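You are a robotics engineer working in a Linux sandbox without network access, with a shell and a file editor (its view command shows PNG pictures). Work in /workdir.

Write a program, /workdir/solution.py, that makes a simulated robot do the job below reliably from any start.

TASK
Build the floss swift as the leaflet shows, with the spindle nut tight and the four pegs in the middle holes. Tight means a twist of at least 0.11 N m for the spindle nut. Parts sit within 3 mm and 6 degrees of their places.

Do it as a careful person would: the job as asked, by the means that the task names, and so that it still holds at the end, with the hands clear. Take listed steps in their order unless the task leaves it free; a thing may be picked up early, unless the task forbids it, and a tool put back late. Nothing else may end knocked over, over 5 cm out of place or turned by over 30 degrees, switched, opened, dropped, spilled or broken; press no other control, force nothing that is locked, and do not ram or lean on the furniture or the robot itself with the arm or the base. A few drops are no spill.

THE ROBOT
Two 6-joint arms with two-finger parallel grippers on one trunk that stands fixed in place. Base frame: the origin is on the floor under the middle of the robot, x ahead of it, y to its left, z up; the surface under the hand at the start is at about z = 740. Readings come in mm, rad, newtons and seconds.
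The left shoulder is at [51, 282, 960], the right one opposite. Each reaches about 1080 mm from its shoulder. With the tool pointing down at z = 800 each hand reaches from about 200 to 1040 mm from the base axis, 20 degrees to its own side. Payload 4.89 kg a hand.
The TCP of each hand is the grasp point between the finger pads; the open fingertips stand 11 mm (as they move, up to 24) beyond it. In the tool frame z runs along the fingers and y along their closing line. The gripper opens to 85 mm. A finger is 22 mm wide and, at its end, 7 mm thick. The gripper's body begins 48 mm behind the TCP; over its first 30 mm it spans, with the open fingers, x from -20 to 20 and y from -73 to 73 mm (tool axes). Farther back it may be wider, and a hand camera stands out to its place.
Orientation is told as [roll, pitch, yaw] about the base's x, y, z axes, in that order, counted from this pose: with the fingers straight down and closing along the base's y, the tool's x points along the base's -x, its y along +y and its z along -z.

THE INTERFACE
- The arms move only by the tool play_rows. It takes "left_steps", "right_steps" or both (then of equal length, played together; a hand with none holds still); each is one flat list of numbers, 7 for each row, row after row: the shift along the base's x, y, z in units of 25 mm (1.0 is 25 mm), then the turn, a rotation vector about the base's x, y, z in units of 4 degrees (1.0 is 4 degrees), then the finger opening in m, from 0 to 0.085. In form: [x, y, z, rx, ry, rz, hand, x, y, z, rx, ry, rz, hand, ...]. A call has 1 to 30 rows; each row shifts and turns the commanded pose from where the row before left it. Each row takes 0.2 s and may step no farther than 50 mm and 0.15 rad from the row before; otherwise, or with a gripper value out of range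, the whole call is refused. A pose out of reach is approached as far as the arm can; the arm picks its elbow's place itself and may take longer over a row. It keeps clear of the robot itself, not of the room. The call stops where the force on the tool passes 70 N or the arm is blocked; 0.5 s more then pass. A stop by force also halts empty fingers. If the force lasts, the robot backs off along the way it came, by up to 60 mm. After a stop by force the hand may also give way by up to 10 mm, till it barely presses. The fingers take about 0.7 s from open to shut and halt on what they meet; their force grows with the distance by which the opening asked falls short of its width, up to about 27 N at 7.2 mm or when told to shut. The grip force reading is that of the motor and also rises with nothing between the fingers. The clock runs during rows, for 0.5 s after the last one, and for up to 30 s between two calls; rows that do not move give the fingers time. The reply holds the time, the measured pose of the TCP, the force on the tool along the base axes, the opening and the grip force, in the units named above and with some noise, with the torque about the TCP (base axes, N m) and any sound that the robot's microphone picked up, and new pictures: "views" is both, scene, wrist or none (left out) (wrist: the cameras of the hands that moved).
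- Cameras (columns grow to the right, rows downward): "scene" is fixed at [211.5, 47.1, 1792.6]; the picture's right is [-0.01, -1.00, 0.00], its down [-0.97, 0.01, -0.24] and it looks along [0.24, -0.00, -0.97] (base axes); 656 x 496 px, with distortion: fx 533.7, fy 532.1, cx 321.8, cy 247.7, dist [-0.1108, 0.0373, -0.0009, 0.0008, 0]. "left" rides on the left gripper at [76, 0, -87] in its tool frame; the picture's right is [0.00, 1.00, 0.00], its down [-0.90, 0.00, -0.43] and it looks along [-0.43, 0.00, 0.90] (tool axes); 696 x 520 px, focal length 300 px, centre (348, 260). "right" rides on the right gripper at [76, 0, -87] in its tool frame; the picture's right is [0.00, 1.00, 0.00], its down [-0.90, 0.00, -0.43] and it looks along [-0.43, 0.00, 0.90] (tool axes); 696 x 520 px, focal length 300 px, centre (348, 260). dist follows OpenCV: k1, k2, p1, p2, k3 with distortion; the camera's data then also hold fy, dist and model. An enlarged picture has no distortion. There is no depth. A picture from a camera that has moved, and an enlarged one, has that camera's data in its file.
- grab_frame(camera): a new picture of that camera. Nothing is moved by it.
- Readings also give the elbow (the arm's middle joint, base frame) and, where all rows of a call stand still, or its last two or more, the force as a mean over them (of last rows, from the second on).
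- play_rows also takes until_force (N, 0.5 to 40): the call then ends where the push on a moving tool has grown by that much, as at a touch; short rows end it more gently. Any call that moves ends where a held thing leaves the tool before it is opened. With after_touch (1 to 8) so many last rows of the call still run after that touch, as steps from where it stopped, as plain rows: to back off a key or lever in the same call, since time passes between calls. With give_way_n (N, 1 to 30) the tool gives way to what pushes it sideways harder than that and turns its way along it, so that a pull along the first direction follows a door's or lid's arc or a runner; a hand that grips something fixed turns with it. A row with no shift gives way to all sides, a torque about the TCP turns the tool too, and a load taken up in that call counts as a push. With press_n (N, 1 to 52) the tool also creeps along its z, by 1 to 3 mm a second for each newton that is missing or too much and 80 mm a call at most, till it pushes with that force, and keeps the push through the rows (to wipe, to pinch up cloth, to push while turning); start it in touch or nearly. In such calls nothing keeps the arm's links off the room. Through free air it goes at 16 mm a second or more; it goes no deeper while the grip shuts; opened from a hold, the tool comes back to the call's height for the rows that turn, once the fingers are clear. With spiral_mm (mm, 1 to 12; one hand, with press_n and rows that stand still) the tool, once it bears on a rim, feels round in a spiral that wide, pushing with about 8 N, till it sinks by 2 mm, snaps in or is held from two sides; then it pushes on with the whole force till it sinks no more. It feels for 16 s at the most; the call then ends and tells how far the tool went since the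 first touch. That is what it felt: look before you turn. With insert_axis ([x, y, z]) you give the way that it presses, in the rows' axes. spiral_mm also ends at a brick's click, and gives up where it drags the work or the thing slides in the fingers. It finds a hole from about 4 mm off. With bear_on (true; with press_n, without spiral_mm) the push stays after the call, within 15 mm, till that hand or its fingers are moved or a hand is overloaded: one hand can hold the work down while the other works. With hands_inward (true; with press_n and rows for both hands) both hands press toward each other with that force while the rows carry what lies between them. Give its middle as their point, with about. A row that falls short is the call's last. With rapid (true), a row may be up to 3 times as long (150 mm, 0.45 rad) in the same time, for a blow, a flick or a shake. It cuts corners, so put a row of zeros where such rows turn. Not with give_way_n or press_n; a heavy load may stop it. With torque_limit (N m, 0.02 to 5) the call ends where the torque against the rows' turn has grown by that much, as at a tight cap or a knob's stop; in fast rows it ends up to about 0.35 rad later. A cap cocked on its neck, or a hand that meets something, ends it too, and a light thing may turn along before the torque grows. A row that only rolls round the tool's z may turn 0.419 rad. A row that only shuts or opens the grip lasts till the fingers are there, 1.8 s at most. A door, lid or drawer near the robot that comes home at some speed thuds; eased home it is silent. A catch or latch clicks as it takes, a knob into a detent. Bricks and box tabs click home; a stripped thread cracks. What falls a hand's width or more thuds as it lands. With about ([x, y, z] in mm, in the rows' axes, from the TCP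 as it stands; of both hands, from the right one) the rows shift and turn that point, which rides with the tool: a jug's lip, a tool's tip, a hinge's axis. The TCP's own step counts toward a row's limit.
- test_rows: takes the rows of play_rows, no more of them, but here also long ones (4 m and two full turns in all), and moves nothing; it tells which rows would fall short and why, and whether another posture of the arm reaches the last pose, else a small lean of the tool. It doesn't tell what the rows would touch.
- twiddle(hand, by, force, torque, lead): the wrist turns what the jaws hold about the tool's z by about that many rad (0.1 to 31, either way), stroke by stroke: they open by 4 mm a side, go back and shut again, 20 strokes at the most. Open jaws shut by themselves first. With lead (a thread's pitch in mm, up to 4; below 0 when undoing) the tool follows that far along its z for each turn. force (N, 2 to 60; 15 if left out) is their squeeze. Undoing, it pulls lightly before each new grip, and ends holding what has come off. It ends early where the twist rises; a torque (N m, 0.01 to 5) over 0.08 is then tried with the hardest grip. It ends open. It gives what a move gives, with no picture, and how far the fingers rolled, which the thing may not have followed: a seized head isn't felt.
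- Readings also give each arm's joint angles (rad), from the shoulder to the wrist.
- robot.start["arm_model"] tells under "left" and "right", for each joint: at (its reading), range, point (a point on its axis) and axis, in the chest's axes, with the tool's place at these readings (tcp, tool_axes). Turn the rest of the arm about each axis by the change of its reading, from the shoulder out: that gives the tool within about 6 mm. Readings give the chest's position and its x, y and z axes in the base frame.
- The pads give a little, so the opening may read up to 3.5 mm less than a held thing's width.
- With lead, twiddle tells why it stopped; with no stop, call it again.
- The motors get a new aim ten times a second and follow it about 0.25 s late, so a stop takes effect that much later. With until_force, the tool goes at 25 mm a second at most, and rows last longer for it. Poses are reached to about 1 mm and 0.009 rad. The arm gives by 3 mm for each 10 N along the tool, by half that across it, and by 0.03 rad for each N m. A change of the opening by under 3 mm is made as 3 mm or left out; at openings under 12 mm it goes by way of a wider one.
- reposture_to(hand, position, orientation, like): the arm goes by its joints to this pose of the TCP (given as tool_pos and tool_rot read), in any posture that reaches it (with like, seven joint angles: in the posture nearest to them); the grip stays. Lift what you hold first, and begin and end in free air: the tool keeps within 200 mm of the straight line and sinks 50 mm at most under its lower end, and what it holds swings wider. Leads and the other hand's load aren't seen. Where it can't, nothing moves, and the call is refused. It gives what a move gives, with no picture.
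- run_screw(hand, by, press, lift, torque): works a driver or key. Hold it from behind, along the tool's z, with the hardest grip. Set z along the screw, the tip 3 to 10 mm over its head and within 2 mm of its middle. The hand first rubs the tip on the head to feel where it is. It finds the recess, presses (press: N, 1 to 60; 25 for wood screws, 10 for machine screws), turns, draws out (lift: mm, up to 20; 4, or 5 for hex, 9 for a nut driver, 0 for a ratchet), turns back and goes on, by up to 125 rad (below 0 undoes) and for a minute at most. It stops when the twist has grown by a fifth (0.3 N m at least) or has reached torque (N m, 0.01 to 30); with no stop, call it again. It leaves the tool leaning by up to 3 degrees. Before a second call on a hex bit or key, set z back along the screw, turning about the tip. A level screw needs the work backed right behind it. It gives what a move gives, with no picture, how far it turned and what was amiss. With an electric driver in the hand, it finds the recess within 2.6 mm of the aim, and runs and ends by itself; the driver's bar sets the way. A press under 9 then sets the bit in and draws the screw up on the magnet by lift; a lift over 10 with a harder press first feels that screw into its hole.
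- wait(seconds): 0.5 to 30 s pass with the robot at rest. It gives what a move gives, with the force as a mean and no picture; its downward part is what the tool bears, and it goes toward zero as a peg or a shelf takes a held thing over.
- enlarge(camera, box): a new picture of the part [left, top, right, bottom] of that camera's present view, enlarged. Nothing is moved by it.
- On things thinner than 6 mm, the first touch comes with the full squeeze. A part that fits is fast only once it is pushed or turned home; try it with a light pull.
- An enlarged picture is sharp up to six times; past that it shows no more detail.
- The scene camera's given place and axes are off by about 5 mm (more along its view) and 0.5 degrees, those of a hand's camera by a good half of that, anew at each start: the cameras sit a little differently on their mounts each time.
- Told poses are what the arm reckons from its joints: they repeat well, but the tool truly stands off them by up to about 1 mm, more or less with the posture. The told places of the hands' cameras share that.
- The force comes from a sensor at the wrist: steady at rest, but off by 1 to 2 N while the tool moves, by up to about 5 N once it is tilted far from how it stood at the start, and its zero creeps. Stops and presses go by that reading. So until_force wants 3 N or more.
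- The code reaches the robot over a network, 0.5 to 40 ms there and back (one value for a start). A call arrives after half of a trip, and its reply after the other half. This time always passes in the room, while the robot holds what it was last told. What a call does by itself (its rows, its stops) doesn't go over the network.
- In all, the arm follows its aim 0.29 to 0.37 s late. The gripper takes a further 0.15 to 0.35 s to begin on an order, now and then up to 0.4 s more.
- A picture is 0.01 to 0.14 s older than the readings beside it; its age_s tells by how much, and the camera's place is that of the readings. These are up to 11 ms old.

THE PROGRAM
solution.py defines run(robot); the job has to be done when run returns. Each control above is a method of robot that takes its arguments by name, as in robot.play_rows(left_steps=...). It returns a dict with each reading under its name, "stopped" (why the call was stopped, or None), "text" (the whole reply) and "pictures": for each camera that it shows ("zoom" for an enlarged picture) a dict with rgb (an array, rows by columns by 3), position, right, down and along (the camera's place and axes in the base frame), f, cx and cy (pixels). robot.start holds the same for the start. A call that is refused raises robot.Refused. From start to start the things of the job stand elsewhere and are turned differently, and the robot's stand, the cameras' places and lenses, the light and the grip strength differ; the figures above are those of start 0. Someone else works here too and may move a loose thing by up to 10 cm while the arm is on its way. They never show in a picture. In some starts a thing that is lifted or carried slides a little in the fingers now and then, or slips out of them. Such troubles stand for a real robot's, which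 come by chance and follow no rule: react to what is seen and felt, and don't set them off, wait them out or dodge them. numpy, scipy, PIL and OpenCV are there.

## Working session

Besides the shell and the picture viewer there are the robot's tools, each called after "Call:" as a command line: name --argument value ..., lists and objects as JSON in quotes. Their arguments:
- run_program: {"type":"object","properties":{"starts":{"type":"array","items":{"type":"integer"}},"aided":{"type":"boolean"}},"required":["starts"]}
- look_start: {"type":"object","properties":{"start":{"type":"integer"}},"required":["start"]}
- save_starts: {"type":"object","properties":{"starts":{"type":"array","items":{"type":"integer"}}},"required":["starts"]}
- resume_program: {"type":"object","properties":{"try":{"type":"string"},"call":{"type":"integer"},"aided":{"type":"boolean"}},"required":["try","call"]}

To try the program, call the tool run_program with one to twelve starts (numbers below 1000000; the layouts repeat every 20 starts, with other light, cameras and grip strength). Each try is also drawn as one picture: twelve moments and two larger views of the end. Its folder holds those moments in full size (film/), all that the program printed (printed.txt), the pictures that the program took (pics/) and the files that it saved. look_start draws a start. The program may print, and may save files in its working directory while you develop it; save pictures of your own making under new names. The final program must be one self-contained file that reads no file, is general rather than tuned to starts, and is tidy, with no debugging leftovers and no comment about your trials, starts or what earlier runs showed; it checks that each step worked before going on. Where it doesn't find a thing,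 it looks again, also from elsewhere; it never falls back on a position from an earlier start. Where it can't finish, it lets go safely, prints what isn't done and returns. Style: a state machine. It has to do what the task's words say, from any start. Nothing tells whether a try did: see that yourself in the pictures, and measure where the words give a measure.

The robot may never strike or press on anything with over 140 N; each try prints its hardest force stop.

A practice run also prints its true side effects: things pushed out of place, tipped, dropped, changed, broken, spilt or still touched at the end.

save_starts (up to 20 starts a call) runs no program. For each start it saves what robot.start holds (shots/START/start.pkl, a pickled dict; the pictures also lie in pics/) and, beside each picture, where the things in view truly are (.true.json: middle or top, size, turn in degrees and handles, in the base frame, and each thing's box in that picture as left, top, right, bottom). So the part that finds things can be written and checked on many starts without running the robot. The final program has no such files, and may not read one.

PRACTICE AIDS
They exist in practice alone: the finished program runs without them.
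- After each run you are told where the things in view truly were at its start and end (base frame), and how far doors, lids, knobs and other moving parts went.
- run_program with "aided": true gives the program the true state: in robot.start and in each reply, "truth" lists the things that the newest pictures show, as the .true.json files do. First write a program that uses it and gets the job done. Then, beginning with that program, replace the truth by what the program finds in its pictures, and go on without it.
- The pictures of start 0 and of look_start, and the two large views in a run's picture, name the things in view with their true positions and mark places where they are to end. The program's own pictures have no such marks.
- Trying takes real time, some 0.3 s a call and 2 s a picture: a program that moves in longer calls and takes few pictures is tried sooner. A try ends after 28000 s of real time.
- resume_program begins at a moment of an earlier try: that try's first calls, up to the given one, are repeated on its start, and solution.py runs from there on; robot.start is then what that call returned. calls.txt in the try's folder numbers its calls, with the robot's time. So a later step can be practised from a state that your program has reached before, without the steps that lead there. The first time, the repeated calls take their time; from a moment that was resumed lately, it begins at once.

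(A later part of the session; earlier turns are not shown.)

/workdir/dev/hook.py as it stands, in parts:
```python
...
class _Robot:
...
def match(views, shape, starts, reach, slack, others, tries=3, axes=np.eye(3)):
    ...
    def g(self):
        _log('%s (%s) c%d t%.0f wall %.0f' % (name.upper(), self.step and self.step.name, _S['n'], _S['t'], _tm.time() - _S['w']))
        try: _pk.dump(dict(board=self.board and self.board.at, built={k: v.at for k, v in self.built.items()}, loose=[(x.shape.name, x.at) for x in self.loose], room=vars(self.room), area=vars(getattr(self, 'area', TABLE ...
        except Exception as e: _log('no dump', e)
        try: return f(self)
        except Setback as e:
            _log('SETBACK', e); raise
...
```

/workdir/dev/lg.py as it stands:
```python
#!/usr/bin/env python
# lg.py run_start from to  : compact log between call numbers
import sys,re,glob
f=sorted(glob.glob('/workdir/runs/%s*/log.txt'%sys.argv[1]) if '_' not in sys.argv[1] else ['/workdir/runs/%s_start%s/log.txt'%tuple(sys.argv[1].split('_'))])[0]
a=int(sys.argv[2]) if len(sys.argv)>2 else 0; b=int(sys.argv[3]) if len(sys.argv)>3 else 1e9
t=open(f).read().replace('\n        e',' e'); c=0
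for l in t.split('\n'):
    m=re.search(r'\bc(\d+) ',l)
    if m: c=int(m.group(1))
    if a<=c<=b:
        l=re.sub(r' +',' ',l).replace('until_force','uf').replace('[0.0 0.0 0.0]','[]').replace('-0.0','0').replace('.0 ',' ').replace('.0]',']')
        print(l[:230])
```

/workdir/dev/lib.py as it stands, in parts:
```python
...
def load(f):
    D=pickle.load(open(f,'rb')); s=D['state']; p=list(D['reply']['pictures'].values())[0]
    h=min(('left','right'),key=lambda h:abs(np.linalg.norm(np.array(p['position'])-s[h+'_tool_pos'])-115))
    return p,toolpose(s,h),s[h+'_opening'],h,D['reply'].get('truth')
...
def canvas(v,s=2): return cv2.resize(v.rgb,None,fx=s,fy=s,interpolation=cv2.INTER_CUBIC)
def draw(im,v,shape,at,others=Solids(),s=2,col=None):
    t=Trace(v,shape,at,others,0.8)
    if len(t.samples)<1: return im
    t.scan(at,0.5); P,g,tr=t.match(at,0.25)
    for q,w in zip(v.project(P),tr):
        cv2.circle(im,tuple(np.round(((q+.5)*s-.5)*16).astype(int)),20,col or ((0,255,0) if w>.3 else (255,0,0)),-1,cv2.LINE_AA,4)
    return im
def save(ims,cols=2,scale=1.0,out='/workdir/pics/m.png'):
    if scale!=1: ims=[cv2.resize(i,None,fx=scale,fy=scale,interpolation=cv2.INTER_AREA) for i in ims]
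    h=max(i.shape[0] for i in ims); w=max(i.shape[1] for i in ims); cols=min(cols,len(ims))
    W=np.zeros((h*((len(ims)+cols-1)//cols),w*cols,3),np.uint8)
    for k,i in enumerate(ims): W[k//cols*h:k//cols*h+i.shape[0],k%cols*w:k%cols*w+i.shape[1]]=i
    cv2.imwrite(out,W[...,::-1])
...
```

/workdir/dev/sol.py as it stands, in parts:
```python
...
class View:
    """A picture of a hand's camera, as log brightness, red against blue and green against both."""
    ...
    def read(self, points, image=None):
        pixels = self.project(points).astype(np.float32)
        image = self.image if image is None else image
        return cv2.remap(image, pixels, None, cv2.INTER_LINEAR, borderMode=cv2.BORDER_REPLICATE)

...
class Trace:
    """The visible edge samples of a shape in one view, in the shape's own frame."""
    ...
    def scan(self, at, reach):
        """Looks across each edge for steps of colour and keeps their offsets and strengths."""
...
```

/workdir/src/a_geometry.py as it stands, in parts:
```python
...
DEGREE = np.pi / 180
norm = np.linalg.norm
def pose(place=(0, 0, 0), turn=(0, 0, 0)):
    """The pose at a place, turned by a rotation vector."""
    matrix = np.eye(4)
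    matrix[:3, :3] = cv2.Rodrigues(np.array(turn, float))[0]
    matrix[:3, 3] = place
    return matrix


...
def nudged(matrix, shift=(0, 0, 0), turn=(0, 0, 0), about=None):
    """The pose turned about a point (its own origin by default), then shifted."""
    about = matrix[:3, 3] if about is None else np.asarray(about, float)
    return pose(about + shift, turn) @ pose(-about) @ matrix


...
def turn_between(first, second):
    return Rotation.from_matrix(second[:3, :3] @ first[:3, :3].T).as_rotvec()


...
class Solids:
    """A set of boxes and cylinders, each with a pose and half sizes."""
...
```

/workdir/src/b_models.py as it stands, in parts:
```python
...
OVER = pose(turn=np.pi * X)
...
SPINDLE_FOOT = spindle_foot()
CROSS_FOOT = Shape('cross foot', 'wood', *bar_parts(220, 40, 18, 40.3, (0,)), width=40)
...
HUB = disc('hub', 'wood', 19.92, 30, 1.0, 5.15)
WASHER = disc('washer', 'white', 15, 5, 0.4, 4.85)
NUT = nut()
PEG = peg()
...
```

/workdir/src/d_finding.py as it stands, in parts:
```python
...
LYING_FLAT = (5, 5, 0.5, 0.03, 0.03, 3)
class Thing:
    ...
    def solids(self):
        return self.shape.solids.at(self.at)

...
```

```bash
cd /workdir; dev/lg.py 020_1 344 372 | cut -c1-170; echo ...; dev/lg.py 020_1 430 445 | cut -c1-170
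```

```text
 c344 t462.8 r n5 [585.4 -144.8 855.6] [-0.4 0.3 0.1] F [0 0.3 0] Tz 0.00 o 18.9 g 38 e [0.8 0 -1] [-0.4 0.3 0.1]
ALIGN (fourth peg) c344 t463 wall 742
 choice ('cost 1.6 room 5.0', '[599.3 49.2 885.3]', 'yaw 89 pitch 0 open 31') 0.01s
 c346 t467 r n17 [599.1 65.1 909.4] [-0.3 0.8 89.7] F [0 -0.9 0] Tz 0.00 o 18.9 g 37.8 e [-0.3 -0.1 -0.4] [-0.1 -0.2 -0.1]
 m60 peg v [347] merit 0.80 seen 85 [599 64.9 869] tilt [0 0.2] up yaw 89.6 d [-0.3 0.2 -0.2] err [0 -0.1 1] 0.08s
 m61 arm v [347, 348] merit 0.95 seen 306 [501.6 50 810] tilt [-0.1 -0.2] dn yaw 179.8 d [-0.2 0.7 0.3] err [-0.4 0 0] 0.10s
 choice ('cost 0.8 room 5.0', '[599.4 49.9 885.6]', 'yaw 89 pitch 0 open 31') 0.01s
 c350 t468.6 r n3 [599.1 49.3 909.2] [-0.8 1.3 89.6] F [0 0.9 0.7] Tz 0.03 o 18.9 g 37.2 e [-0.3 -0.6 -0.6] [-0.5 -0.3 -0.3]
INSERT_PEG (fourth peg) c350 t469 wall 749
 c351 t470 r n4 [600.1 50.2 902.1] [-0.3 0.7 90.3] F [-0.9 -0.4 0.9] Tz 0.02 o 18.9 g 37.8 uf e [0.7 0.3 0] [0.1 0.3 0.4]
 c352 t471.1 r n2 [598.9 49.8 900.6] [-0.8 0.8 89.8] F [-0.2 0.7 0.2] Tz 0.01 o 18.9 g 38 uf e [-0.5 -0.1 0] [0 -0.3 -0.1]
 c353 t472.1 r n2 [599.1 50.3 899.4] [-0.3 0.7 89.8] F [0.4 0.2 0.8] Tz 0.03 o 18.9 g 37.8 uf e [-0.3 0.4 0.1] [0.1 0.3 -0.1]
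 c354 t473.6 r n4 [600 49.4 890.7] [-0.8 0.7 89.8] F [-0.8 0.6 1.6] Tz 0.02 o 18.9 g 37.8 uf e [0.6 -0.5 -0.4] [0.1 -0.3 -0.1]
 m62 arm v [355, 356] merit 0.94 seen 274 [501.6 50 810.5] tilt [0 3.9] dn yaw 179.8 d [0 0.1 0.5] err [-0.4 0 0.5] 0.06s
 c357 t476 r n8 [599.7 49.4 910.9] [-0.8 0.7 89.8] F [-0.4 0.3 0.2] Tz 0.00 o 18.9 g 37.9 e [0.3 -0.5 -0.2] [0.1 -0.3 -0.1]
SETBACK the peg missed its hole
RECOVER (fourth peg) c357 t476 wall 763
 c358 t477 r n2 [599.7 49.4 910.8] [-0.8 0.7 89.8] F [-0.5 0.4 0.2] Tz 0.00 o 18.9 g 37.6 e [0.3 -0.5 -0.3] [0.1 -0.3 -0.1]
 c359 t478.6 r n5 [599.8 49.3 969.8] [-0.8 0.7 89.8] F [0.4 0.4 0.6] Tz 02 o 18.9 g 37.6 e [0.4 -0.6 -0.1] [0.1 -0.3 -0.1]
SURVEY (fourth peg) c359 t479 wall 766
 c360 t480.5 l n6 [460.3 269.8 1019.4] [0.1 0.1 -0.5] F [0.1 0.6 0.4] Tz 0.01 o 85.3 g 0.1 e [0.3 0 -0.6] [0.1 0.1 -0.5]
 c361 t484.4 r n16 [460 -171 1019.6] [-0.1 0.1 0.1] F [0 0 0.5] Tz 0.00 o 18.9 g 37.7 e [0 -0.8 -0.4] [-0.1 0.1 0.1]
 m63 spindle foot v [362, 363] merit 0.49 seen 121 [501.7 49.4 757.2] tilt [-0.1 0] up yaw 89.5 d [-0.1 0.2 -0.5] err [0.7 0.4 -0.8] 0.23s
 search v [362, 363] 1 0.7s
 m64 arm v [362, 363] merit 0.85 seen 400 [501.9 49.7 809.3] tilt [0 -0.3] up yaw 179.7 d [0.1 0.4 -0.4] err [-0.1 -0.3 -0.7] 0.60s
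 search v [362, 363] 0 0.0s
CHOOSE (fourth peg) c363 t484 wall 776
 c364 t487.8 l n6 [414.4 479.6 1039.3] [-0.1 0.1 -0.4] F [0.2 -0.5 0.2] Tz 0.00 o 85.3 g 0 e [-0.6 -0.2 -0.7] [-0.1 0.1 -0.4]
ALIGN (fourth peg) c364 t488 wall 779
 choice ('cost 0 room 5.0', '[503.1 147.9 884.1]', 'yaw 0 pitch 0 open 31') 0.01s
 c366 t492.7 r n21 [520.6 147.5 907.3] [-0.7 0.9 -0.4] F [0 0.4 0.9] Tz 0.01 o 18.5 g 37.5 e [1.5 -0.3 -1.3] [-0.1 0.1 0.1]
 m65 peg v [367] merit 0.46 seen 78 [521.4 147.1 871.6] tilt [-0.8 -7.1] up yaw -0.4 d [1.1 -0.2 4.7] err [1.4 0.1 3.6] 0.08s
SETBACK the peg is not seen in the hand
RECOVER (fourth peg) c368 t493 wall 786
 c369 t494 r n2 [520.6 147.3 907.4] [-0.7 0.9 -0.4] F [0.1 0.2 0.8] Tz 0.01 o 18.5 g 37.8 e [1.5 -0.5 -1.2] [-0.1 0.1 0.1]
 c370 t495.6 r n5 [520.5 147 968.4] [-0.7 0.9 -0.4] F [-0.4 0.2 0.5] Tz 0.01 o 18.5 g 37.5 e [1.4 -0.8 -1.5] [-0.1 0.1 0.1]
SURVEY (fourth peg) c370 t496 wall 789
 c371 t497.5 l n6 [460 269.8 1019.3] [0.1 0.1 -0.5] F [0.5 0.3 0.3] Tz 0.02 o 85.3 g 0.2 e [0 0 -0.7] [0.1 0.1 -0.5]
 c372 t502.1 r n20 [461.6 -170.2 1018.4] [-0.3 0.3 0.1] F [-0.6 0.5 0.3] Tz 02 o 18.5 g 38 e [1.6 0 -1.6] [-0.3 0.3 0.1]
 m66 spindle foot v [373, 374] merit 0.54 seen 119 [501.8 49.6 757.2] tilt [-0.1 0] up yaw 89.6 d [0 0.4 -0.5] err [0.8 0.6 -0.8] 0.22s
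 search v [373, 374] 1 0.6s
 m67 arm v [373, 374] merit 0.89 seen 429 [501.8 49.7 809.1] tilt [0 -0.3] up yaw 179.7 d [0 0.4 -0.5] err [-0.2 -0.3 -0.9] 0.60s
 search v [373, 374] 0 0.0s
...
 c430 t592.3 l n6 [414.5 480 1039.7] [-0.1 0.1 -0.4] F [0.1 -0.3 0.3] Tz 0.02 o 85.3 g 0 e [-0.5 0.2 -0.3] [-0.1 0.1 -0.4]
ALIGN (fourth peg) c430 t592 wall 973
 choice ('cost 0.2 room 5.0', '[497.4 143.2 883.7]', 'yaw 0 pitch 0 open 31') 0.01s
 c432 t597.1 r n20 [512.3 145.9 899.5] [-0.8 0.8 0.5] F [-0.5 -0.1 0.8] Tz 0.01 o 18.5 g 37.5 e [-1.1 2.5 -8.7] [-0.3 0 0]
 m83 peg v [433] merit 0.80 seen 78 [514.8 145.3 854] tilt [-0.7 -5.9] up yaw 0.5 d [2.7 -0.4 -5.1] err [-1.2 0.3 1] 0.07s
 m84 arm v [433, 434] merit 0.94 seen 303 [497.8 45.2 810.1] tilt [-0.1 -0.2] dn yaw -89.1 d [-4.1 -4.5 1.1] err [-0.2 0.2 0.1] 0.10s
 choice ('cost 0.1 room 5.0', '[498.3 143.3 890.5]', 'yaw 1 pitch 6 open 31') 0.01s
 c436 t598.6 r n3 [497.8 145.6 903.6] [-0.2 6.9 1.2] F [-0.5 -0.1 0.1] Tz 0.00 o 18.5 g 38 e [-0.5 2.3 -7.4] [-0.2 0.2 0.1]
INSERT_PEG (fourth peg) c436 t599 wall 987
 c437 t599.9 r n3 [499 143.5 906.1] [-0.2 6.9 1.2] F [-0.1 -0.4 0.5] Tz 01 o 18.5 g 37.4 uf e [0.7 0.2 -0.9] [-0.2 0.2 0.1]
 c438 t600.9 r n2 [497.7 143.5 905.7] [0.3 6.4 0.8] F [0.1 -0.4 0.4] Tz 0.00 o 18.5 g 37.2 uf e [-0.6 0.2 0.2] [0.3 -0.3 -0.3]
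 c439 t602 r n2 [498.8 143.6 904.2] [-0.2 6.4 1.2] F [-0.1 -0.7 0.3] Tz 01 o 18.5 g 38.1 uf e [0.5 0.3 0] [-0.2 -0.3 0.1]
 c440 t603.4 r n4 [497.6 143.6 896.1] [-0.1 6.9 1.2] F [-0.8 -0.1 0.7] Tz 0.01 o 18.5 g 37.8 uf e [-0.7 0.3 0.1] [-0.1 0.2 0.1]
 m85 arm v [441, 442] merit 0.16 seen 266 [496.8 46.1 810] tilt [-1.4 0.1] dn yaw -88.7 d [-1 0.9 -0.1] err [-0.2 1.1 0] 0.06s
SETBACK the arm is not where it was expected
RECOVER (fourth peg) c442 t603 wall 996
GIVE_UP (fourth peg) c442 t603 wall 996
 c443 t605.4 r n6 [497.4 143.7 975.1] [-0.2 6.9 1.2] F [-0.2 -0.8 0.8] Tz 01 o 18.5 g 38.1 e [-0.9 0.4 0] [-0.2 0.2 0.1]
END t605 wall 999
```

```bash
cd /workdir; cat > solution.py <<'E'
import numpy as np
def run(robot):
    last = [np.r_[robot.start['right_tool_pos'], np.degrees(robot.start['right_tool_rot'])]]
    def go(rows, **k):
        r = robot.play_rows(right_steps=[v for row in rows for v in [row[0]/25, row[1]/25, row[2]/25, row[3]/4, row[4]/4, row[5]/4, 0.085]], **k)
        p = np.r_[r['right_tool_pos'], np.degrees(r['right_tool_rot'])]; d = p - last[0]; last[0] = p; return d
    def test(name, seq, cols, **k):
        out = [go(rows, **k)[cols] for rows in seq]
        with open('log.txt', 'a') as f: print(name, ' '.join('/'.join('%.2f' % x if c > 2 else '%.1f' % x for x, c in zip(d, cols)) for d in out), ' sum', np.round(np.sum(out, 0), 2), file=f)
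    R = lambda **k: [k.get(a, 0) for a in ('x', 'y', 'z', 'a', 'b', 'c')]
    go([R(x=-40, y=20)] * 4)
    test('x .3', [[R(x=.3)]] * 8, [0])
    test('x -.7', [[R(x=-.7)]] * 6, [0])
    test('y .45', [[R(y=.45)]] * 6, [1])
    test('z .1x10', [[R(z=.1)] * 10] * 3, [2])
    test('x .3 z 5', [[R(x=.3, z=-5)]] * 8, [0, 2])
    test('x 3.3,-3', [[R(x=3.3), R(x=-3)]] * 6, [0])
    test('y 1.3', [[R(y=1.3)]] * 6, [1])
    test('y -2.4', [[R(y=-2.4)]] * 5, [1])
    test('a .15', [[R(a=.15)]] * 8, [3])
    test('b .35', [[R(b=.35)]] * 6, [4])
    test('b -.7', [[R(b=-.7)]] * 5, [4])
    test('a .15 c 3', [[R(a=-.15, c=3)]] * 6, [3, 5])
    test('b 1.15,-1', [[R(b=1.15), R(b=-1)]] * 6, [4])
    test('uf x .3 z 3', [[R(x=.3), R(z=3)]] * 8, [0, 2], until_force=5)
    test('x +-1.0', [[R(x=1)], [R(x=-1)]] * 3, [0])
    test('y +-5', [[R(y=5)], [R(y=-5)]] * 3, [1])
    test('z .06 c 20', [[R(z=-.0625, c=-20)] * 7, [R(c=20)] * 7] * 3, [0, 1, 2])
E
```

```text
(no output)
```

Call:
run_program --starts '[0]' --aided true

```text
start 0: the program ran to its end; ended at 110 s after 106 calls; force stops 0; side effects: none; picture: runs/021_start0/film.png
truly, at the start (base frame, mm): cross foot middle [495.0, 295.0, 758.0], turned 0.0 degrees; wooden hub middle [538.0, -267.0, 764.0], turned -32.0 degrees; nylon washer middle [490.0, -175.0, 760.0], turned -90.0 degrees; nylon washer middle [570.0, -175.0, 760.0], turned -90.0 degrees; swift arm middle [503.0, 365.0, 757.0], turned 0.0 degrees; swift arm middle [503.0, 430.0, 757.0], turned 0.0 degrees; swift peg middle [405.0, -95.0, 790.0], turned -90.0 degrees; swift peg middle [465.0, -95.0, 790.0], turned -90.0 degrees; swift peg middle [525.0, -95.0, 790.0], turned -90.0 degrees; swift peg middle [585.0, -95.0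, 790.0], turned -90.0 degrees; spindle nut middle [391.0, -141.0, 756.0], turned -129.0 degrees; teal t-shirt middle [915.0, -456.0, 768.0], its own corners (two of the hem, then the upper outer ends) [[852.0, -438.0, 742.0], [881.0, -525.0, 742.0], [911.0, -552.0, 741.0], [871.0, -374.0, 741.0]], the middle of its top edge [1015.0, -477.0, 742.0], 20% lying open; spindle foot middle [500.0, 100.0, 791.0], turned -90.0 degrees; floss swift board middle [495.0, 100.0, 752.0], turned -90.0 degrees; swift leaflet middle [819.0, 166.0, 873.0], turned -85.0 degrees; folded teal t-shirt middle [540.0, -625.0, 771.0], turned -89.0 degrees
truly, at the end (base frame, mm): cross foot middle [495.0, 295.0, 758.0], turned 0.0 degrees; wooden hub middle [538.0, -267.0, 764.0], turned -32.0 degrees; nylon washer middle [490.0, -175.0, 760.0], turned -90.0 degrees; nylon washer middle [570.0, -175.0, 760.0], turned -90.0 degrees; swift arm middle [503.0, 365.0, 757.0], turned 0.0 degrees; swift arm middle [503.0, 430.0, 757.0], turned 0.0 degrees; swift peg middle [405.0, -95.0, 790.0], turned -90.0 degrees; swift peg middle [465.0, -95.0, 790.0], turned -90.0 degrees; swift peg middle [525.0, -95.0, 790.0], turned -90.0 degrees; swift peg middle [585.0, -95.0, 790.0], turned -90.0 degrees; spindle nut middle [391.0, -141.0, 756.0], turned -129.0 degrees; spindle foot middle [500.0, 100.0, 791.0], turned -90.0 degrees; floss swift board middle [495.0, 100.0, 752.0], turned -90.0 degrees; swift leaflet middle [819.0, 166.0, 873.0], turned -85.0 degrees
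```

```bash
cd /workdir; cat runs/021_start0/log.txt; cat >> dev/lib.py <<'E'
def V(run,n):
    d='/workdir/runs/%s_start%s/'%tuple(run.split('_'))
    p,t,m,o,c,tr=pickle.load(open(d+'v%03d.pkl'%n,'rb')); v=View(p,t,m,o,c); v.rgb=p['rgb']; v.truth=tr; v.n=n; return v
SHAPES={s.name:s for s in vars(sol).values() if isinstance(s,Shape)}
def M(run,n):
    d='/workdir/runs/%s_start%s/'%tuple(run.split('_'))
    ids,name,starts,reach,slack,o,tries,axes,at=pickle.load(open(d+'m%03d.pkl'%n,'rb'))
    return dict(views=[V(run,i) for i in ids],shape=SHAPES[name],starts=starts,reach=reach,slack=slack,others=Solids(*o),tries=tries,axes=axes),at
def show(run,n,s=1):
    k,at=M(run,n); return [draw(canvas(v,s),v,k['shape'],at,k['others'],s) for v in k['views']]
E
cat > dev/t20.py <<'E'
from lib import *
save([V('020_0',333).rgb, V('020_1',355).rgb, show('020_5',36)[0], show('020_0',72)[0]])
E
cd dev; python t20.py
```

```text
x .3 0.5 0.0 0.0 1.5 0.0 0.0 0.6 0.0  sum [2.6]
x -.7 -0.9 -0.7 -0.8 0.0 -0.9 -1.2  sum [-4.5]
y .45 -0.1 1.0 0.0 1.1 0.0 1.1  sum [3.1]
z .1x10 1.3 0.9 1.0  sum [3.2]
x .3 z 5 0.0/-5.3 0.9/-4.9 0.2/-5.1 -0.3/-5.1 1.1/-4.3 0.2/-5.5 -0.1/-5.2 0.1/-5.0  sum [  2.1 -40.4]
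x 3.3,-3 0.8 -0.1 0.4 0.5 0.5 -0.1  sum [2.]
y 1.3 1.1 1.1 1.5 1.1 1.5 1.2  sum [7.5]
y -2.4 -2.2 -2.5 -1.9 -2.9 -2.0  sum [-11.5]
a .15 0.00 0.00 0.46 0.00 0.00 0.57 0.00 0.00  sum [1.03]
b .35 0.52 0.00 0.46 0.52 0.00 0.52  sum [2.01]
b -.7 -0.52 -0.80 -0.52 -1.09 -0.46  sum [-3.38]
a .15 c 3 -0.06/3.09 0.00/2.81 0.00/3.21 -0.57/2.69 0.00/3.09 0.00/3.15  sum [-0.63 18.05]
b 1.15,-1 0.11 0.29 -0.06 0.34 0.00 0.29  sum [0.97]
uf x .3 z 3 0.2/3.1 0.6/3.3 0.2/3.1 0.8/3.0 -0.1/2.4 -0.2/3.2 1.0/3.1 -0.1/3.1  sum [ 2.4 24.3]
x +-1.0 1.1 -1.2 1.3 -1.2 1.0 -0.8  sum [0.2]
y +-5 5.2 -5.3 5.4 -5.4 5.0 -4.6  sum [0.3]
z .06 c 20 0.5/0.1/0.0 -0.2/-0.3/-0.1 -0.1/0.0/-1.0 0.5/-0.2/0.0 -0.3/0.3/-1.0 -0.2/-0.3/-0.2  sum [ 0.2 -0.4 -2.3]
```

View /workdir/pics/m.png

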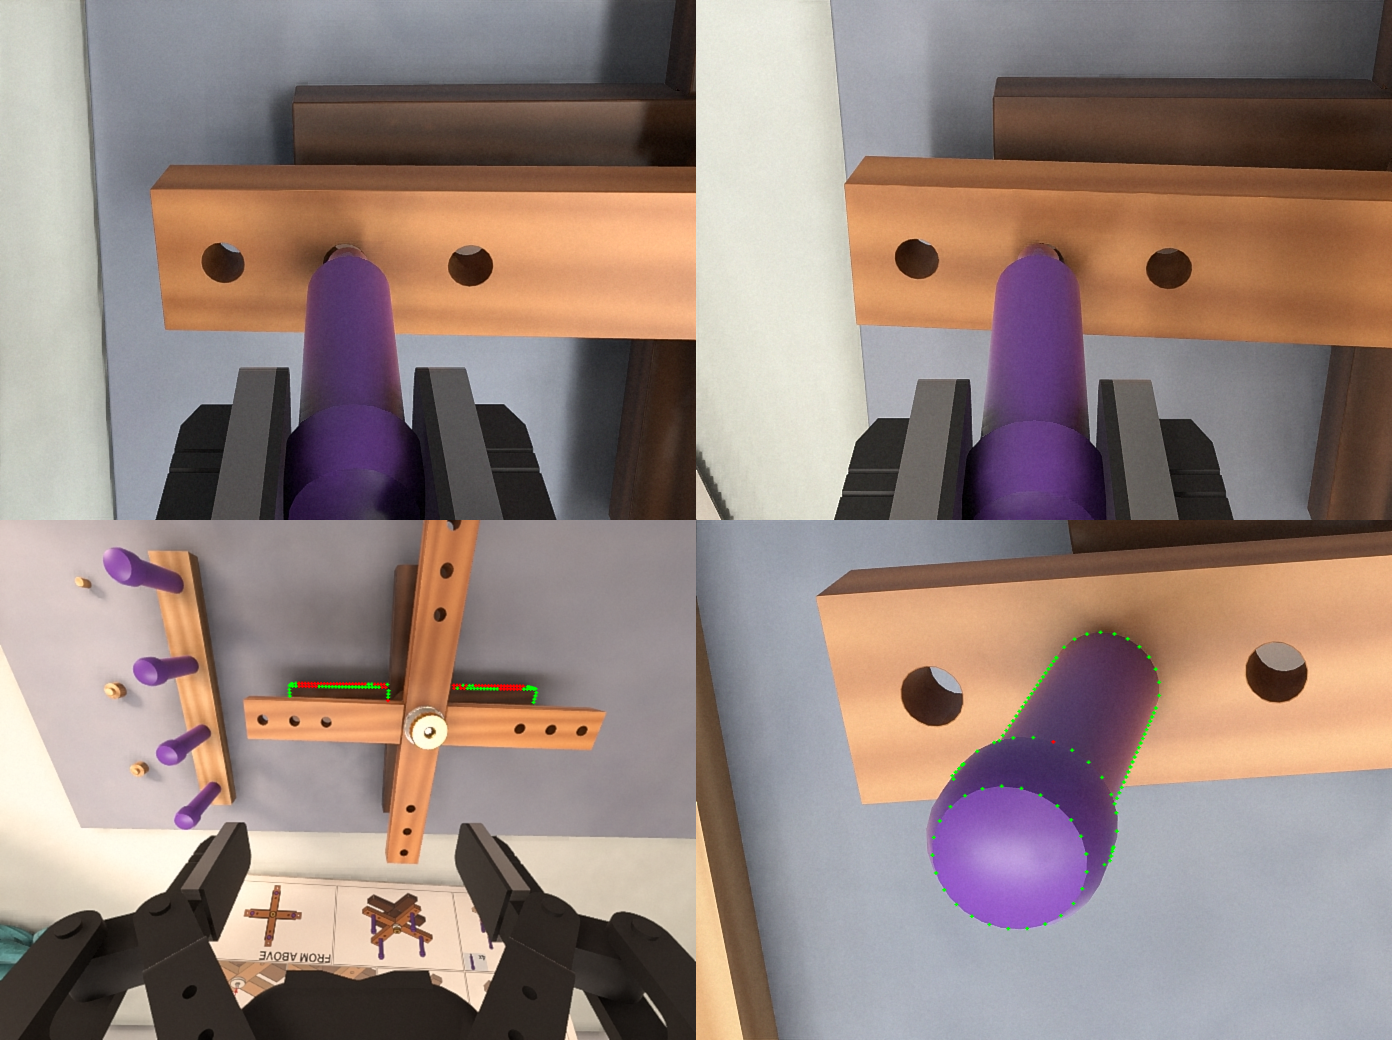

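```bash
cd /workdir; for s in 0 1 5; do awk '/^THREAD/{n=0;on=1;name=$2 $3;next} /^[A-Z]/{if(on)printf "%s:%d ",name,n; on=0} on&&/STOP/{n++}' runs/020_start$s/log.txt; echo; done
cat > solution.py <<'E'
import numpy as np
def run(robot):
    last = [np.r_[robot.start['right_tool_pos'], np.degrees(robot.start['right_tool_rot'])]]
    def go(rows, **k):
        r = robot.play_rows(right_steps=[v for row in rows for v in [row[0]/25, row[1]/25, row[2]/25, row[3]/4, row[4]/4, row[5]/4, 0.085]], **k)
        p = np.r_[r['right_tool_pos'], np.degrees(r['right_tool_rot'])]; d = p - last[0]; last[0] = p; return d
    def test(name, seq, cols, cum=False, **k):
        out = [go(rows, **k)[cols] for rows in seq]; total = np.sum(out, 0)
        if cum: out = np.cumsum(out, 0)
        with open('log.txt', 'a') as f: print(name, ' '.join('/'.join('%.2f' % x if c > 2 else '%.1f' % x for x, c in zip(d, cols)) for d in out), ' sum', np.round(total, 2), file=f)
    R = lambda **k: [k.get(a, 0) for a in ('x', 'y', 'z', 'a', 'b', 'c')]
    go([R(x=-40, y=40, c=45/8)] * 4 + [R(c=45/8)] * 4)
    test('yaw45 x .3', [[R(x=.3)]] * 8, [0, 1])
    test('flick3 0', [[R(x=3, y=3), R(x=-3, y=-3)]] * 6, [0, 1], True)
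    test('flick3 .2', [[R(x=3.2, y=3.2), R(x=-3, y=-3)]] * 8, [0, 1], True)
    test('flick3+still .2', [[R(x=3.2, y=3.2), R(x=-3, y=-3), R(), R()]] * 8, [0, 1], True)
    test('flick2 .2', [[R(x=2.2, y=2.2), R(x=-2, y=-2)]] * 8, [0, 1], True)
    test('flick1.5 .2', [[R(x=1.7, y=1.7), R(x=-1.5, y=-1.5)]] * 8, [0, 1], True)
    test('flick3 z .2', [[R(x=3.2, y=3.2, z=3), R(x=-3, y=-3, z=3), R(z=-3), R(z=-3)]] * 8, [0, 1], True)
    test('down', [[R(z=-3)] * 2] * 8, [0, 1], True, until_force=4)
    test('up', [[R(z=3)] * 2] * 4, [0, 1], True)
    test('still', [[R()] * 2] * 3, [0, 1], True)
E
```

```text
(crossfoot):0 (hub)c56:0 (lowerwasher):0 (lowerarm):0 (upperarm):1 (upperwasher):0 (spindlenut):1 
(crossfoot):0 (hub)c56:0 (lowerwasher):0 (lowerarm):0 (upperarm):0 (upperwasher):0 (spindlenut):1 
(crossfoot):0 (hub)c56:0 (lowerwasher):0 (lowerarm):0 (upperarm):0 (upperwasher):0 (spindlenut):0 
```

Call:
run_program --starts '[0]' --aided true

```text
start 0: the program crashed; ended at 0 s after 1 calls; force stops 0; side effects: none; picture: runs/022_start0/film.png
truly, at the start (base frame, mm): cross foot middle [495.0, 295.0, 758.0], turned 0.0 degrees; wooden hub middle [538.0, -267.0, 764.0], turned -32.0 degrees; nylon washer middle [490.0, -175.0, 760.0], turned -90.0 degrees; nylon washer middle [570.0, -175.0, 760.0], turned -90.0 degrees; swift arm middle [503.0, 365.0, 757.0], turned 0.0 degrees; swift arm middle [503.0, 430.0, 757.0], turned 0.0 degrees; swift peg middle [405.0, -95.0, 790.0], turned -90.0 degrees; swift peg middle [465.0, -95.0, 790.0], turned -90.0 degrees; swift peg middle [525.0, -95.0, 790.0], turned -90.0 degrees; swift peg middle [585.0, -95.0, 790.0], turned -90.0 degrees; spindle nut middle [391.0, -141.0, 756.0],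 turned -129.0 degrees; teal t-shirt middle [915.0, -456.0, 768.0], its own corners (two of the hem, then the upper outer ends) [[852.0, -438.0, 742.0], [881.0, -525.0, 742.0], [911.0, -552.0, 741.0], [871.0, -374.0, 741.0]], the middle of its top edge [1015.0, -477.0, 742.0], 20% lying open; spindle foot middle [500.0, 100.0, 791.0], turned -90.0 degrees; floss swift board middle [495.0, 100.0, 752.0], turned -90.0 degrees; swift leaflet middle [819.0, 166.0, 873.0], turned -85.0 degrees; folded teal t-shirt middle [540.0, -625.0, 771.0], turned -89.0 degrees
truly, at the end (base frame, mm): cross foot middle [495.0, 295.0, 758.0], turned 0.0 degrees; wooden hub middle [538.0, -267.0, 764.0], turned -32.0 degrees; nylon washer middle [490.0, -175.0, 760.0], turned -90.0 degrees; nylon washer middle [570.0, -175.0, 760.0], turned -90.0 degrees; swift arm middle [503.0, 365.0, 757.0], turned 0.0 degrees; swift arm middle [503.0, 430.0, 757.0], turned 0.0 degrees; swift peg middle [405.0, -95.0, 790.0], turned -90.0 degrees; swift peg middle [465.0, -95.0, 790.0], turned -90.0 degrees; swift peg middle [525.0, -95.0, 790.0], turned -90.0 degrees; swift peg middle [585.0, -95.0, 790.0], turned -90.0 degrees; spindle nut middle [391.0, -141.0, 756.0], turned -129.0 degrees; teal t-shirt middle [915.0, -456.0, 768.0], its own corners (two of the hem, then the upper outer ends) [[852.0, -438.0, 742.0], [881.0, -525.0, 742.0], [911.0, -552.0, 741.0], [871.0, -374.0, 741.0]], the middle of its top edge [1015.0, -477.0, 742.0], 20% lying open; spindle foot middle [500.0, 100.0, 791.0], turned -90.0 degrees; floss swift board middle [495.0, 100.0, 752.0], turned -90.0 degrees; swift leaflet middle [819.0, 166.0, 873.0], turned -85.0 degrees; folded teal t-shirt middle [540.0, -625.0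, 771.0], turned -89.0 degrees
Traceback (most recent call last):
  File "solution.py", line 12, in run
    go([R(x=-40, y=40, c=45/8)] * 4 + [R(c=45/8)] * 4)
    ~~^^^^^^^^^^^^^^^^^^^^^^^^^^^^^^^^^^^^^^^^^^^^^^^^
  File "solution.py", line 5, in go
    r = robot.play_rows(right_steps=[v for row in rows for v in [row[0]/25, row[1]/25, row[2]/25, row[3]/4, row[4]/4, row[5]/4, 0.085]], **k)
Refused: row 1 steps farther than a row can; nothing moved
```

```bash
cd /workdir; cat runs/022_start0/log.txt
```

```text
cat: runs/022_start0/log.txt: No such file or directory
```

```bash
cd /workdir; sed -i 's/R(x=-40, y=40, c=45\/8)/R(x=-30, y=30, c=45\/8)/' solution.py
```

```text
(no output)
```

Call:
run_program --starts '[0]' --aided true

```text
start 0: the program ran to its end; ended at 81 s after 70 calls; force stops 0; side effects: none; picture: runs/023_start0/film.png
truly, at the start (base frame, mm): cross foot middle [495.0, 295.0, 758.0], turned 0.0 degrees; wooden hub middle [538.0, -267.0, 764.0], turned -32.0 degrees; nylon washer middle [490.0, -175.0, 760.0], turned -90.0 degrees; nylon washer middle [570.0, -175.0, 760.0], turned -90.0 degrees; swift arm middle [503.0, 365.0, 757.0], turned 0.0 degrees; swift arm middle [503.0, 430.0, 757.0], turned 0.0 degrees; swift peg middle [405.0, -95.0, 790.0], turned -90.0 degrees; swift peg middle [465.0, -95.0, 790.0], turned -90.0 degrees; swift peg middle [525.0, -95.0, 790.0], turned -90.0 degrees; swift peg middle [585.0, -95.0, 790.0], turned -90.0 degrees; spindle nut middle [391.0, -141.0, 756.0], turned -129.0 degrees; teal t-shirt middle [915.0, -456.0, 768.0], its own corners (two of the hem, then the upper outer ends) [[852.0, -438.0, 742.0], [881.0, -525.0, 742.0], [911.0, -552.0, 741.0], [871.0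, -374.0, 741.0]], the middle of its top edge [1015.0, -477.0, 742.0], 20% lying open; spindle foot middle [500.0, 100.0, 791.0], turned -90.0 degrees; floss swift board middle [495.0, 100.0, 752.0], turned -90.0 degrees; swift leaflet middle [819.0, 166.0, 873.0], turned -85.0 degrees; folded teal t-shirt middle [540.0, -625.0, 771.0], turned -89.0 degrees
truly, at the end (base frame, mm): cross foot middle [495.0, 295.0, 758.0], turned 0.0 degrees; wooden hub middle [538.0, -267.0, 764.0], turned -32.0 degrees; nylon washer middle [490.0, -175.0, 760.0], turned -90.0 degrees; nylon washer middle [570.0, -175.0, 760.0], turned -90.0 degrees; swift arm middle [503.0, 365.0, 757.0], turned 0.0 degrees; swift arm middle [503.0, 430.0, 757.0], turned 0.0 degrees; swift peg middle [405.0, -95.0, 790.0], turned -90.0 degrees; swift peg middle [465.0, -95.0, 790.0], turned -90.0 degrees; swift peg middle [525.0, -95.0, 790.0], turned -90.0 degrees; swift peg middle [585.0, -95.0, 790.0], turned -90.0 degrees; spindle nut middle [391.0, -141.0, 756.0], turned -129.0 degrees; spindle foot middle [500.0, 100.0, 791.0], turned -90.0 degrees; floss swift board middle [495.0, 100.0, 752.0], turned -90.0 degrees; swift leaflet middle [819.0, 166.0, 873.0], turned -85.0 degrees
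```

```bash
cd /workdir; cat runs/023_start0/log.txt
```

```text
yaw45 x .3 0.1/0.0 1.0/-0.1 0.1/0.1 0.0/0.0 0.0/-0.1 1.0/0.0 0.0/0.1 0.0/0.0  sum [2.2 0. ]
flick3 0 0.7/-0.2 0.3/0.1 0.5/-0.2 0.3/0.2 0.2/0.2 0.4/-0.2  sum [ 0.4 -0.2]
flick3 .2 0.2/0.3 0.7/0.6 0.6/0.5 1.2/0.8 0.9/1.1 1.3/1.6 1.7/2.0 1.5/1.4  sum [1.5 1.4]
flick3+still .2 0.7/0.6 0.4/1.1 0.3/1.0 1.2/1.0 0.7/1.4 1.5/1.3 1.5/1.3 1.6/1.9  sum [1.6 1.9]
flick2 .2 0.3/0.4 0.4/0.4 0.5/0.4 0.5/0.6 1.3/1.0 1.2/0.7 1.3/1.0 1.6/1.3  sum [1.6 1.3]
flick1.5 .2 0.1/0.1 0.3/0.6 1.0/1.2 1.2/1.2 1.3/1.3 1.4/1.3 1.2/2.0 1.6/1.9  sum [1.6 1.9]
flick3 z .2 0.1/0.3 0.9/0.2 1.0/0.4 1.1/0.6 0.9/1.3 1.3/1.4 1.4/1.5 2.2/1.8  sum [2.2 1.8]
down -0.3/0.0 -0.3/-0.3 -0.4/-0.1 -0.1/0.0 -0.2/0.0 -0.1/0.1 -0.2/0.2 -0.2/0.0  sum [-0.2  0. ]
up 0.0/0.1 -0.1/0.0 -0.1/-0.1 -0.1/0.1  sum [-0.1  0.1]
still -0.1/0.0 -0.1/0.0 -0.1/0.0  sum [-0.1  0. ]
```

```bash
cd /workdir/dev; cat > t21.py <<'E'
from lib import *
import re
from collections import defaultdict
for shape in (PEG,NUT,WASHER,HUB):
  res=defaultdict(list)
  for run in ('020_0','020_1','020_5'):
    t=open('/workdir/runs/%s_start%s/log.txt'%tuple(run.split('_'))).read()
    for n,z in re.findall(r'm(\d+) %s v \[\d+, \d+\] merit 0.[789]\d seen \d+ \[\S+ \S+ (\S+)\]'%shape.name,t):
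        k,at=M(run,int(n))
        for v in k['views']:
            tr=Trace(v,shape,at,k['others'],0.8); tr.scan(at,0.6); P,g,w=tr.match(at,0.3)
            rad=P-at[:3,3]; rad-=np.outer(rad@at[:3,2],at[:3,2]); s=np.sign((rad*tr.across).sum(1))
            for e in set(tr.edges):
                m=(tr.edges==e)&(w>.3); key=tuple(np.round([np.hypot(*tr.samples[tr.edges==e][0,:2]),tr.samples[tr.edges==e][:,2].mean()],0 if e>=len(shape.edges) else 2))+(e>=len(shape.edges),)
                res[key].append((np.sum(g[m]*s[m]),m.sum(),(tr.edges==e).sum()))
  print(shape.name)
  for k,v in sorted(res.items()):
    v=np.sum(v,0); print('  ',[float(x) for x in k],'%.2f'%(v[0]/max(v[1],1)),int(v[1]),int(v[2]))
E
python t21.py; cat > t22.py <<'E'
from lib import *
for run,n in (('020_5',36),('020_5',37),('020_0',36),('020_0',69),('020_1',63),('020_1',81),('020_5',34)):
    k,at=M(run,n); out=[]
    for shape,rel in ((SPINDLE_FOOT,pose()),(CROSS_FOOT,pose(turn=np.pi/2*Z)@OVER)):
        o=k['others']
        if shape is CROSS_FOOT:
            keep=np.array([not(abs(p[2,3]-758)<6 and norm(p[:2,3]-at[:2,3])<80 and not r) for p,r in zip(o.poses,o.rounds)]); o=Solids(o.poses[keep],o.halves[keep],o.rounds[keep])+SPINDLE_FOOT.solids.at(at)
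        for yaw in (0,6,-12,25):
            f=match(k['views'],shape,[nudged(at,turn=yaw*DEGREE*Z)@rel],3.0,LYING_FLAT,o); out.append('%.2f(%.1f)'%(f.merit,np.degrees(turn_between(at@rel,f.at)[2])))
        out.append('|')
    print(run,n,*out)
E
python t22.py
```

```text
peg
   [7.0, -7.0, 1.0] 0.05 216 216
   [7.0, -6.0, 1.0] 0.05 187 190
   [7.0, -4.0, 1.0] 0.04 294 294
   [7.0, -3.0, 1.0] 0.01 175 176
   [7.45, -25.5, 0.0] 0.04 295 296
   [7.85, 38.5, 0.0] 0.10 541 550
   [9.0, 30.0, 1.0] 0.13 176 176
   [9.2, 26.6, 0.0] 0.19 230 308
spindle nut
   [4.33, 7.0, 0.0] 0.10 157 160
   [7.0, -7.0, 0.0] 0.11 11 11
   [12.05, 7.0, 0.0] -0.04 249 256
   [12.7, -3.0, 0.0] -0.09 94 128
   [13.0, 2.0, 1.0] 0.08 59 64
washer
   [4.85, 2.5, 0.0] 0.05 276 294
   [14.6, -2.5, 0.0] 0.08 9 9
   [14.6, 2.5, 0.0] -0.02 478 490
   [15.0, -2.1, 0.0] -0.01 238 238
   [15.0, 0.0, 1.0] 0.01 112 112
   [15.0, 2.1, 0.0] 0.01 504 504
hub
   [5.15, 15.0, 0.0] 0.01 125 126
   [18.92, 15.0, 0.0] 0.10 220 252
   [19.92, -14.0, 0.0] 0.06 111 113
   [19.92, 14.0, 0.0] 0.03 256 258
   [20.0, -0.0, 1.0] 0.02 167 168
020_5 36 0.49(0.0) 0.25(5.2) 0.13(-12.9) 0.10(25.3) | 0.63(0.7) 0.26(5.6) 0.09(-11.3) 0.08(23.7) |
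020_5 37 0.54(0.0) 0.28(6.8) 0.18(-10.8) 0.13(25.7) | 0.87(0.7) 0.40(4.8) 0.27(-9.6) 0.15(26.3) |
020_0 36 0.55(-0.0) 0.29(5.6) 0.23(-12.3) 0.11(25.3) | 0.72(-0.3) 0.27(4.1) 0.15(-11.3) 0.11(25.1) |
020_0 69 0.57(0.0) 0.18(5.2) 0.20(-10.3) 0.11(23.8) | 0.76(-0.3) 0.27(4.6) 0.17(-10.9) 0.08(24.8) |
020_1 63 0.50(-0.0) 0.31(6.6) 0.25(-10.0) 0.13(24.7) | 0.74(0.3) 0.38(6.2) 0.27(-8.7) 0.17(26.2) |
020_1 81 0.50(-0.1) 0.34(6.0) 0.30(-11.5) 0.20(24.0) | 0.74(-0.4) 0.36(5.2) 0.21(-10.5) 0.23(25.0) |
020_5 34 0.65(0.0) 0.40(5.5) 0.38(-14.3) 0.33(24.5) | 0.00(0.0) 0.21(4.7) 0.12(-11.5) 0.05(24.7) |
```

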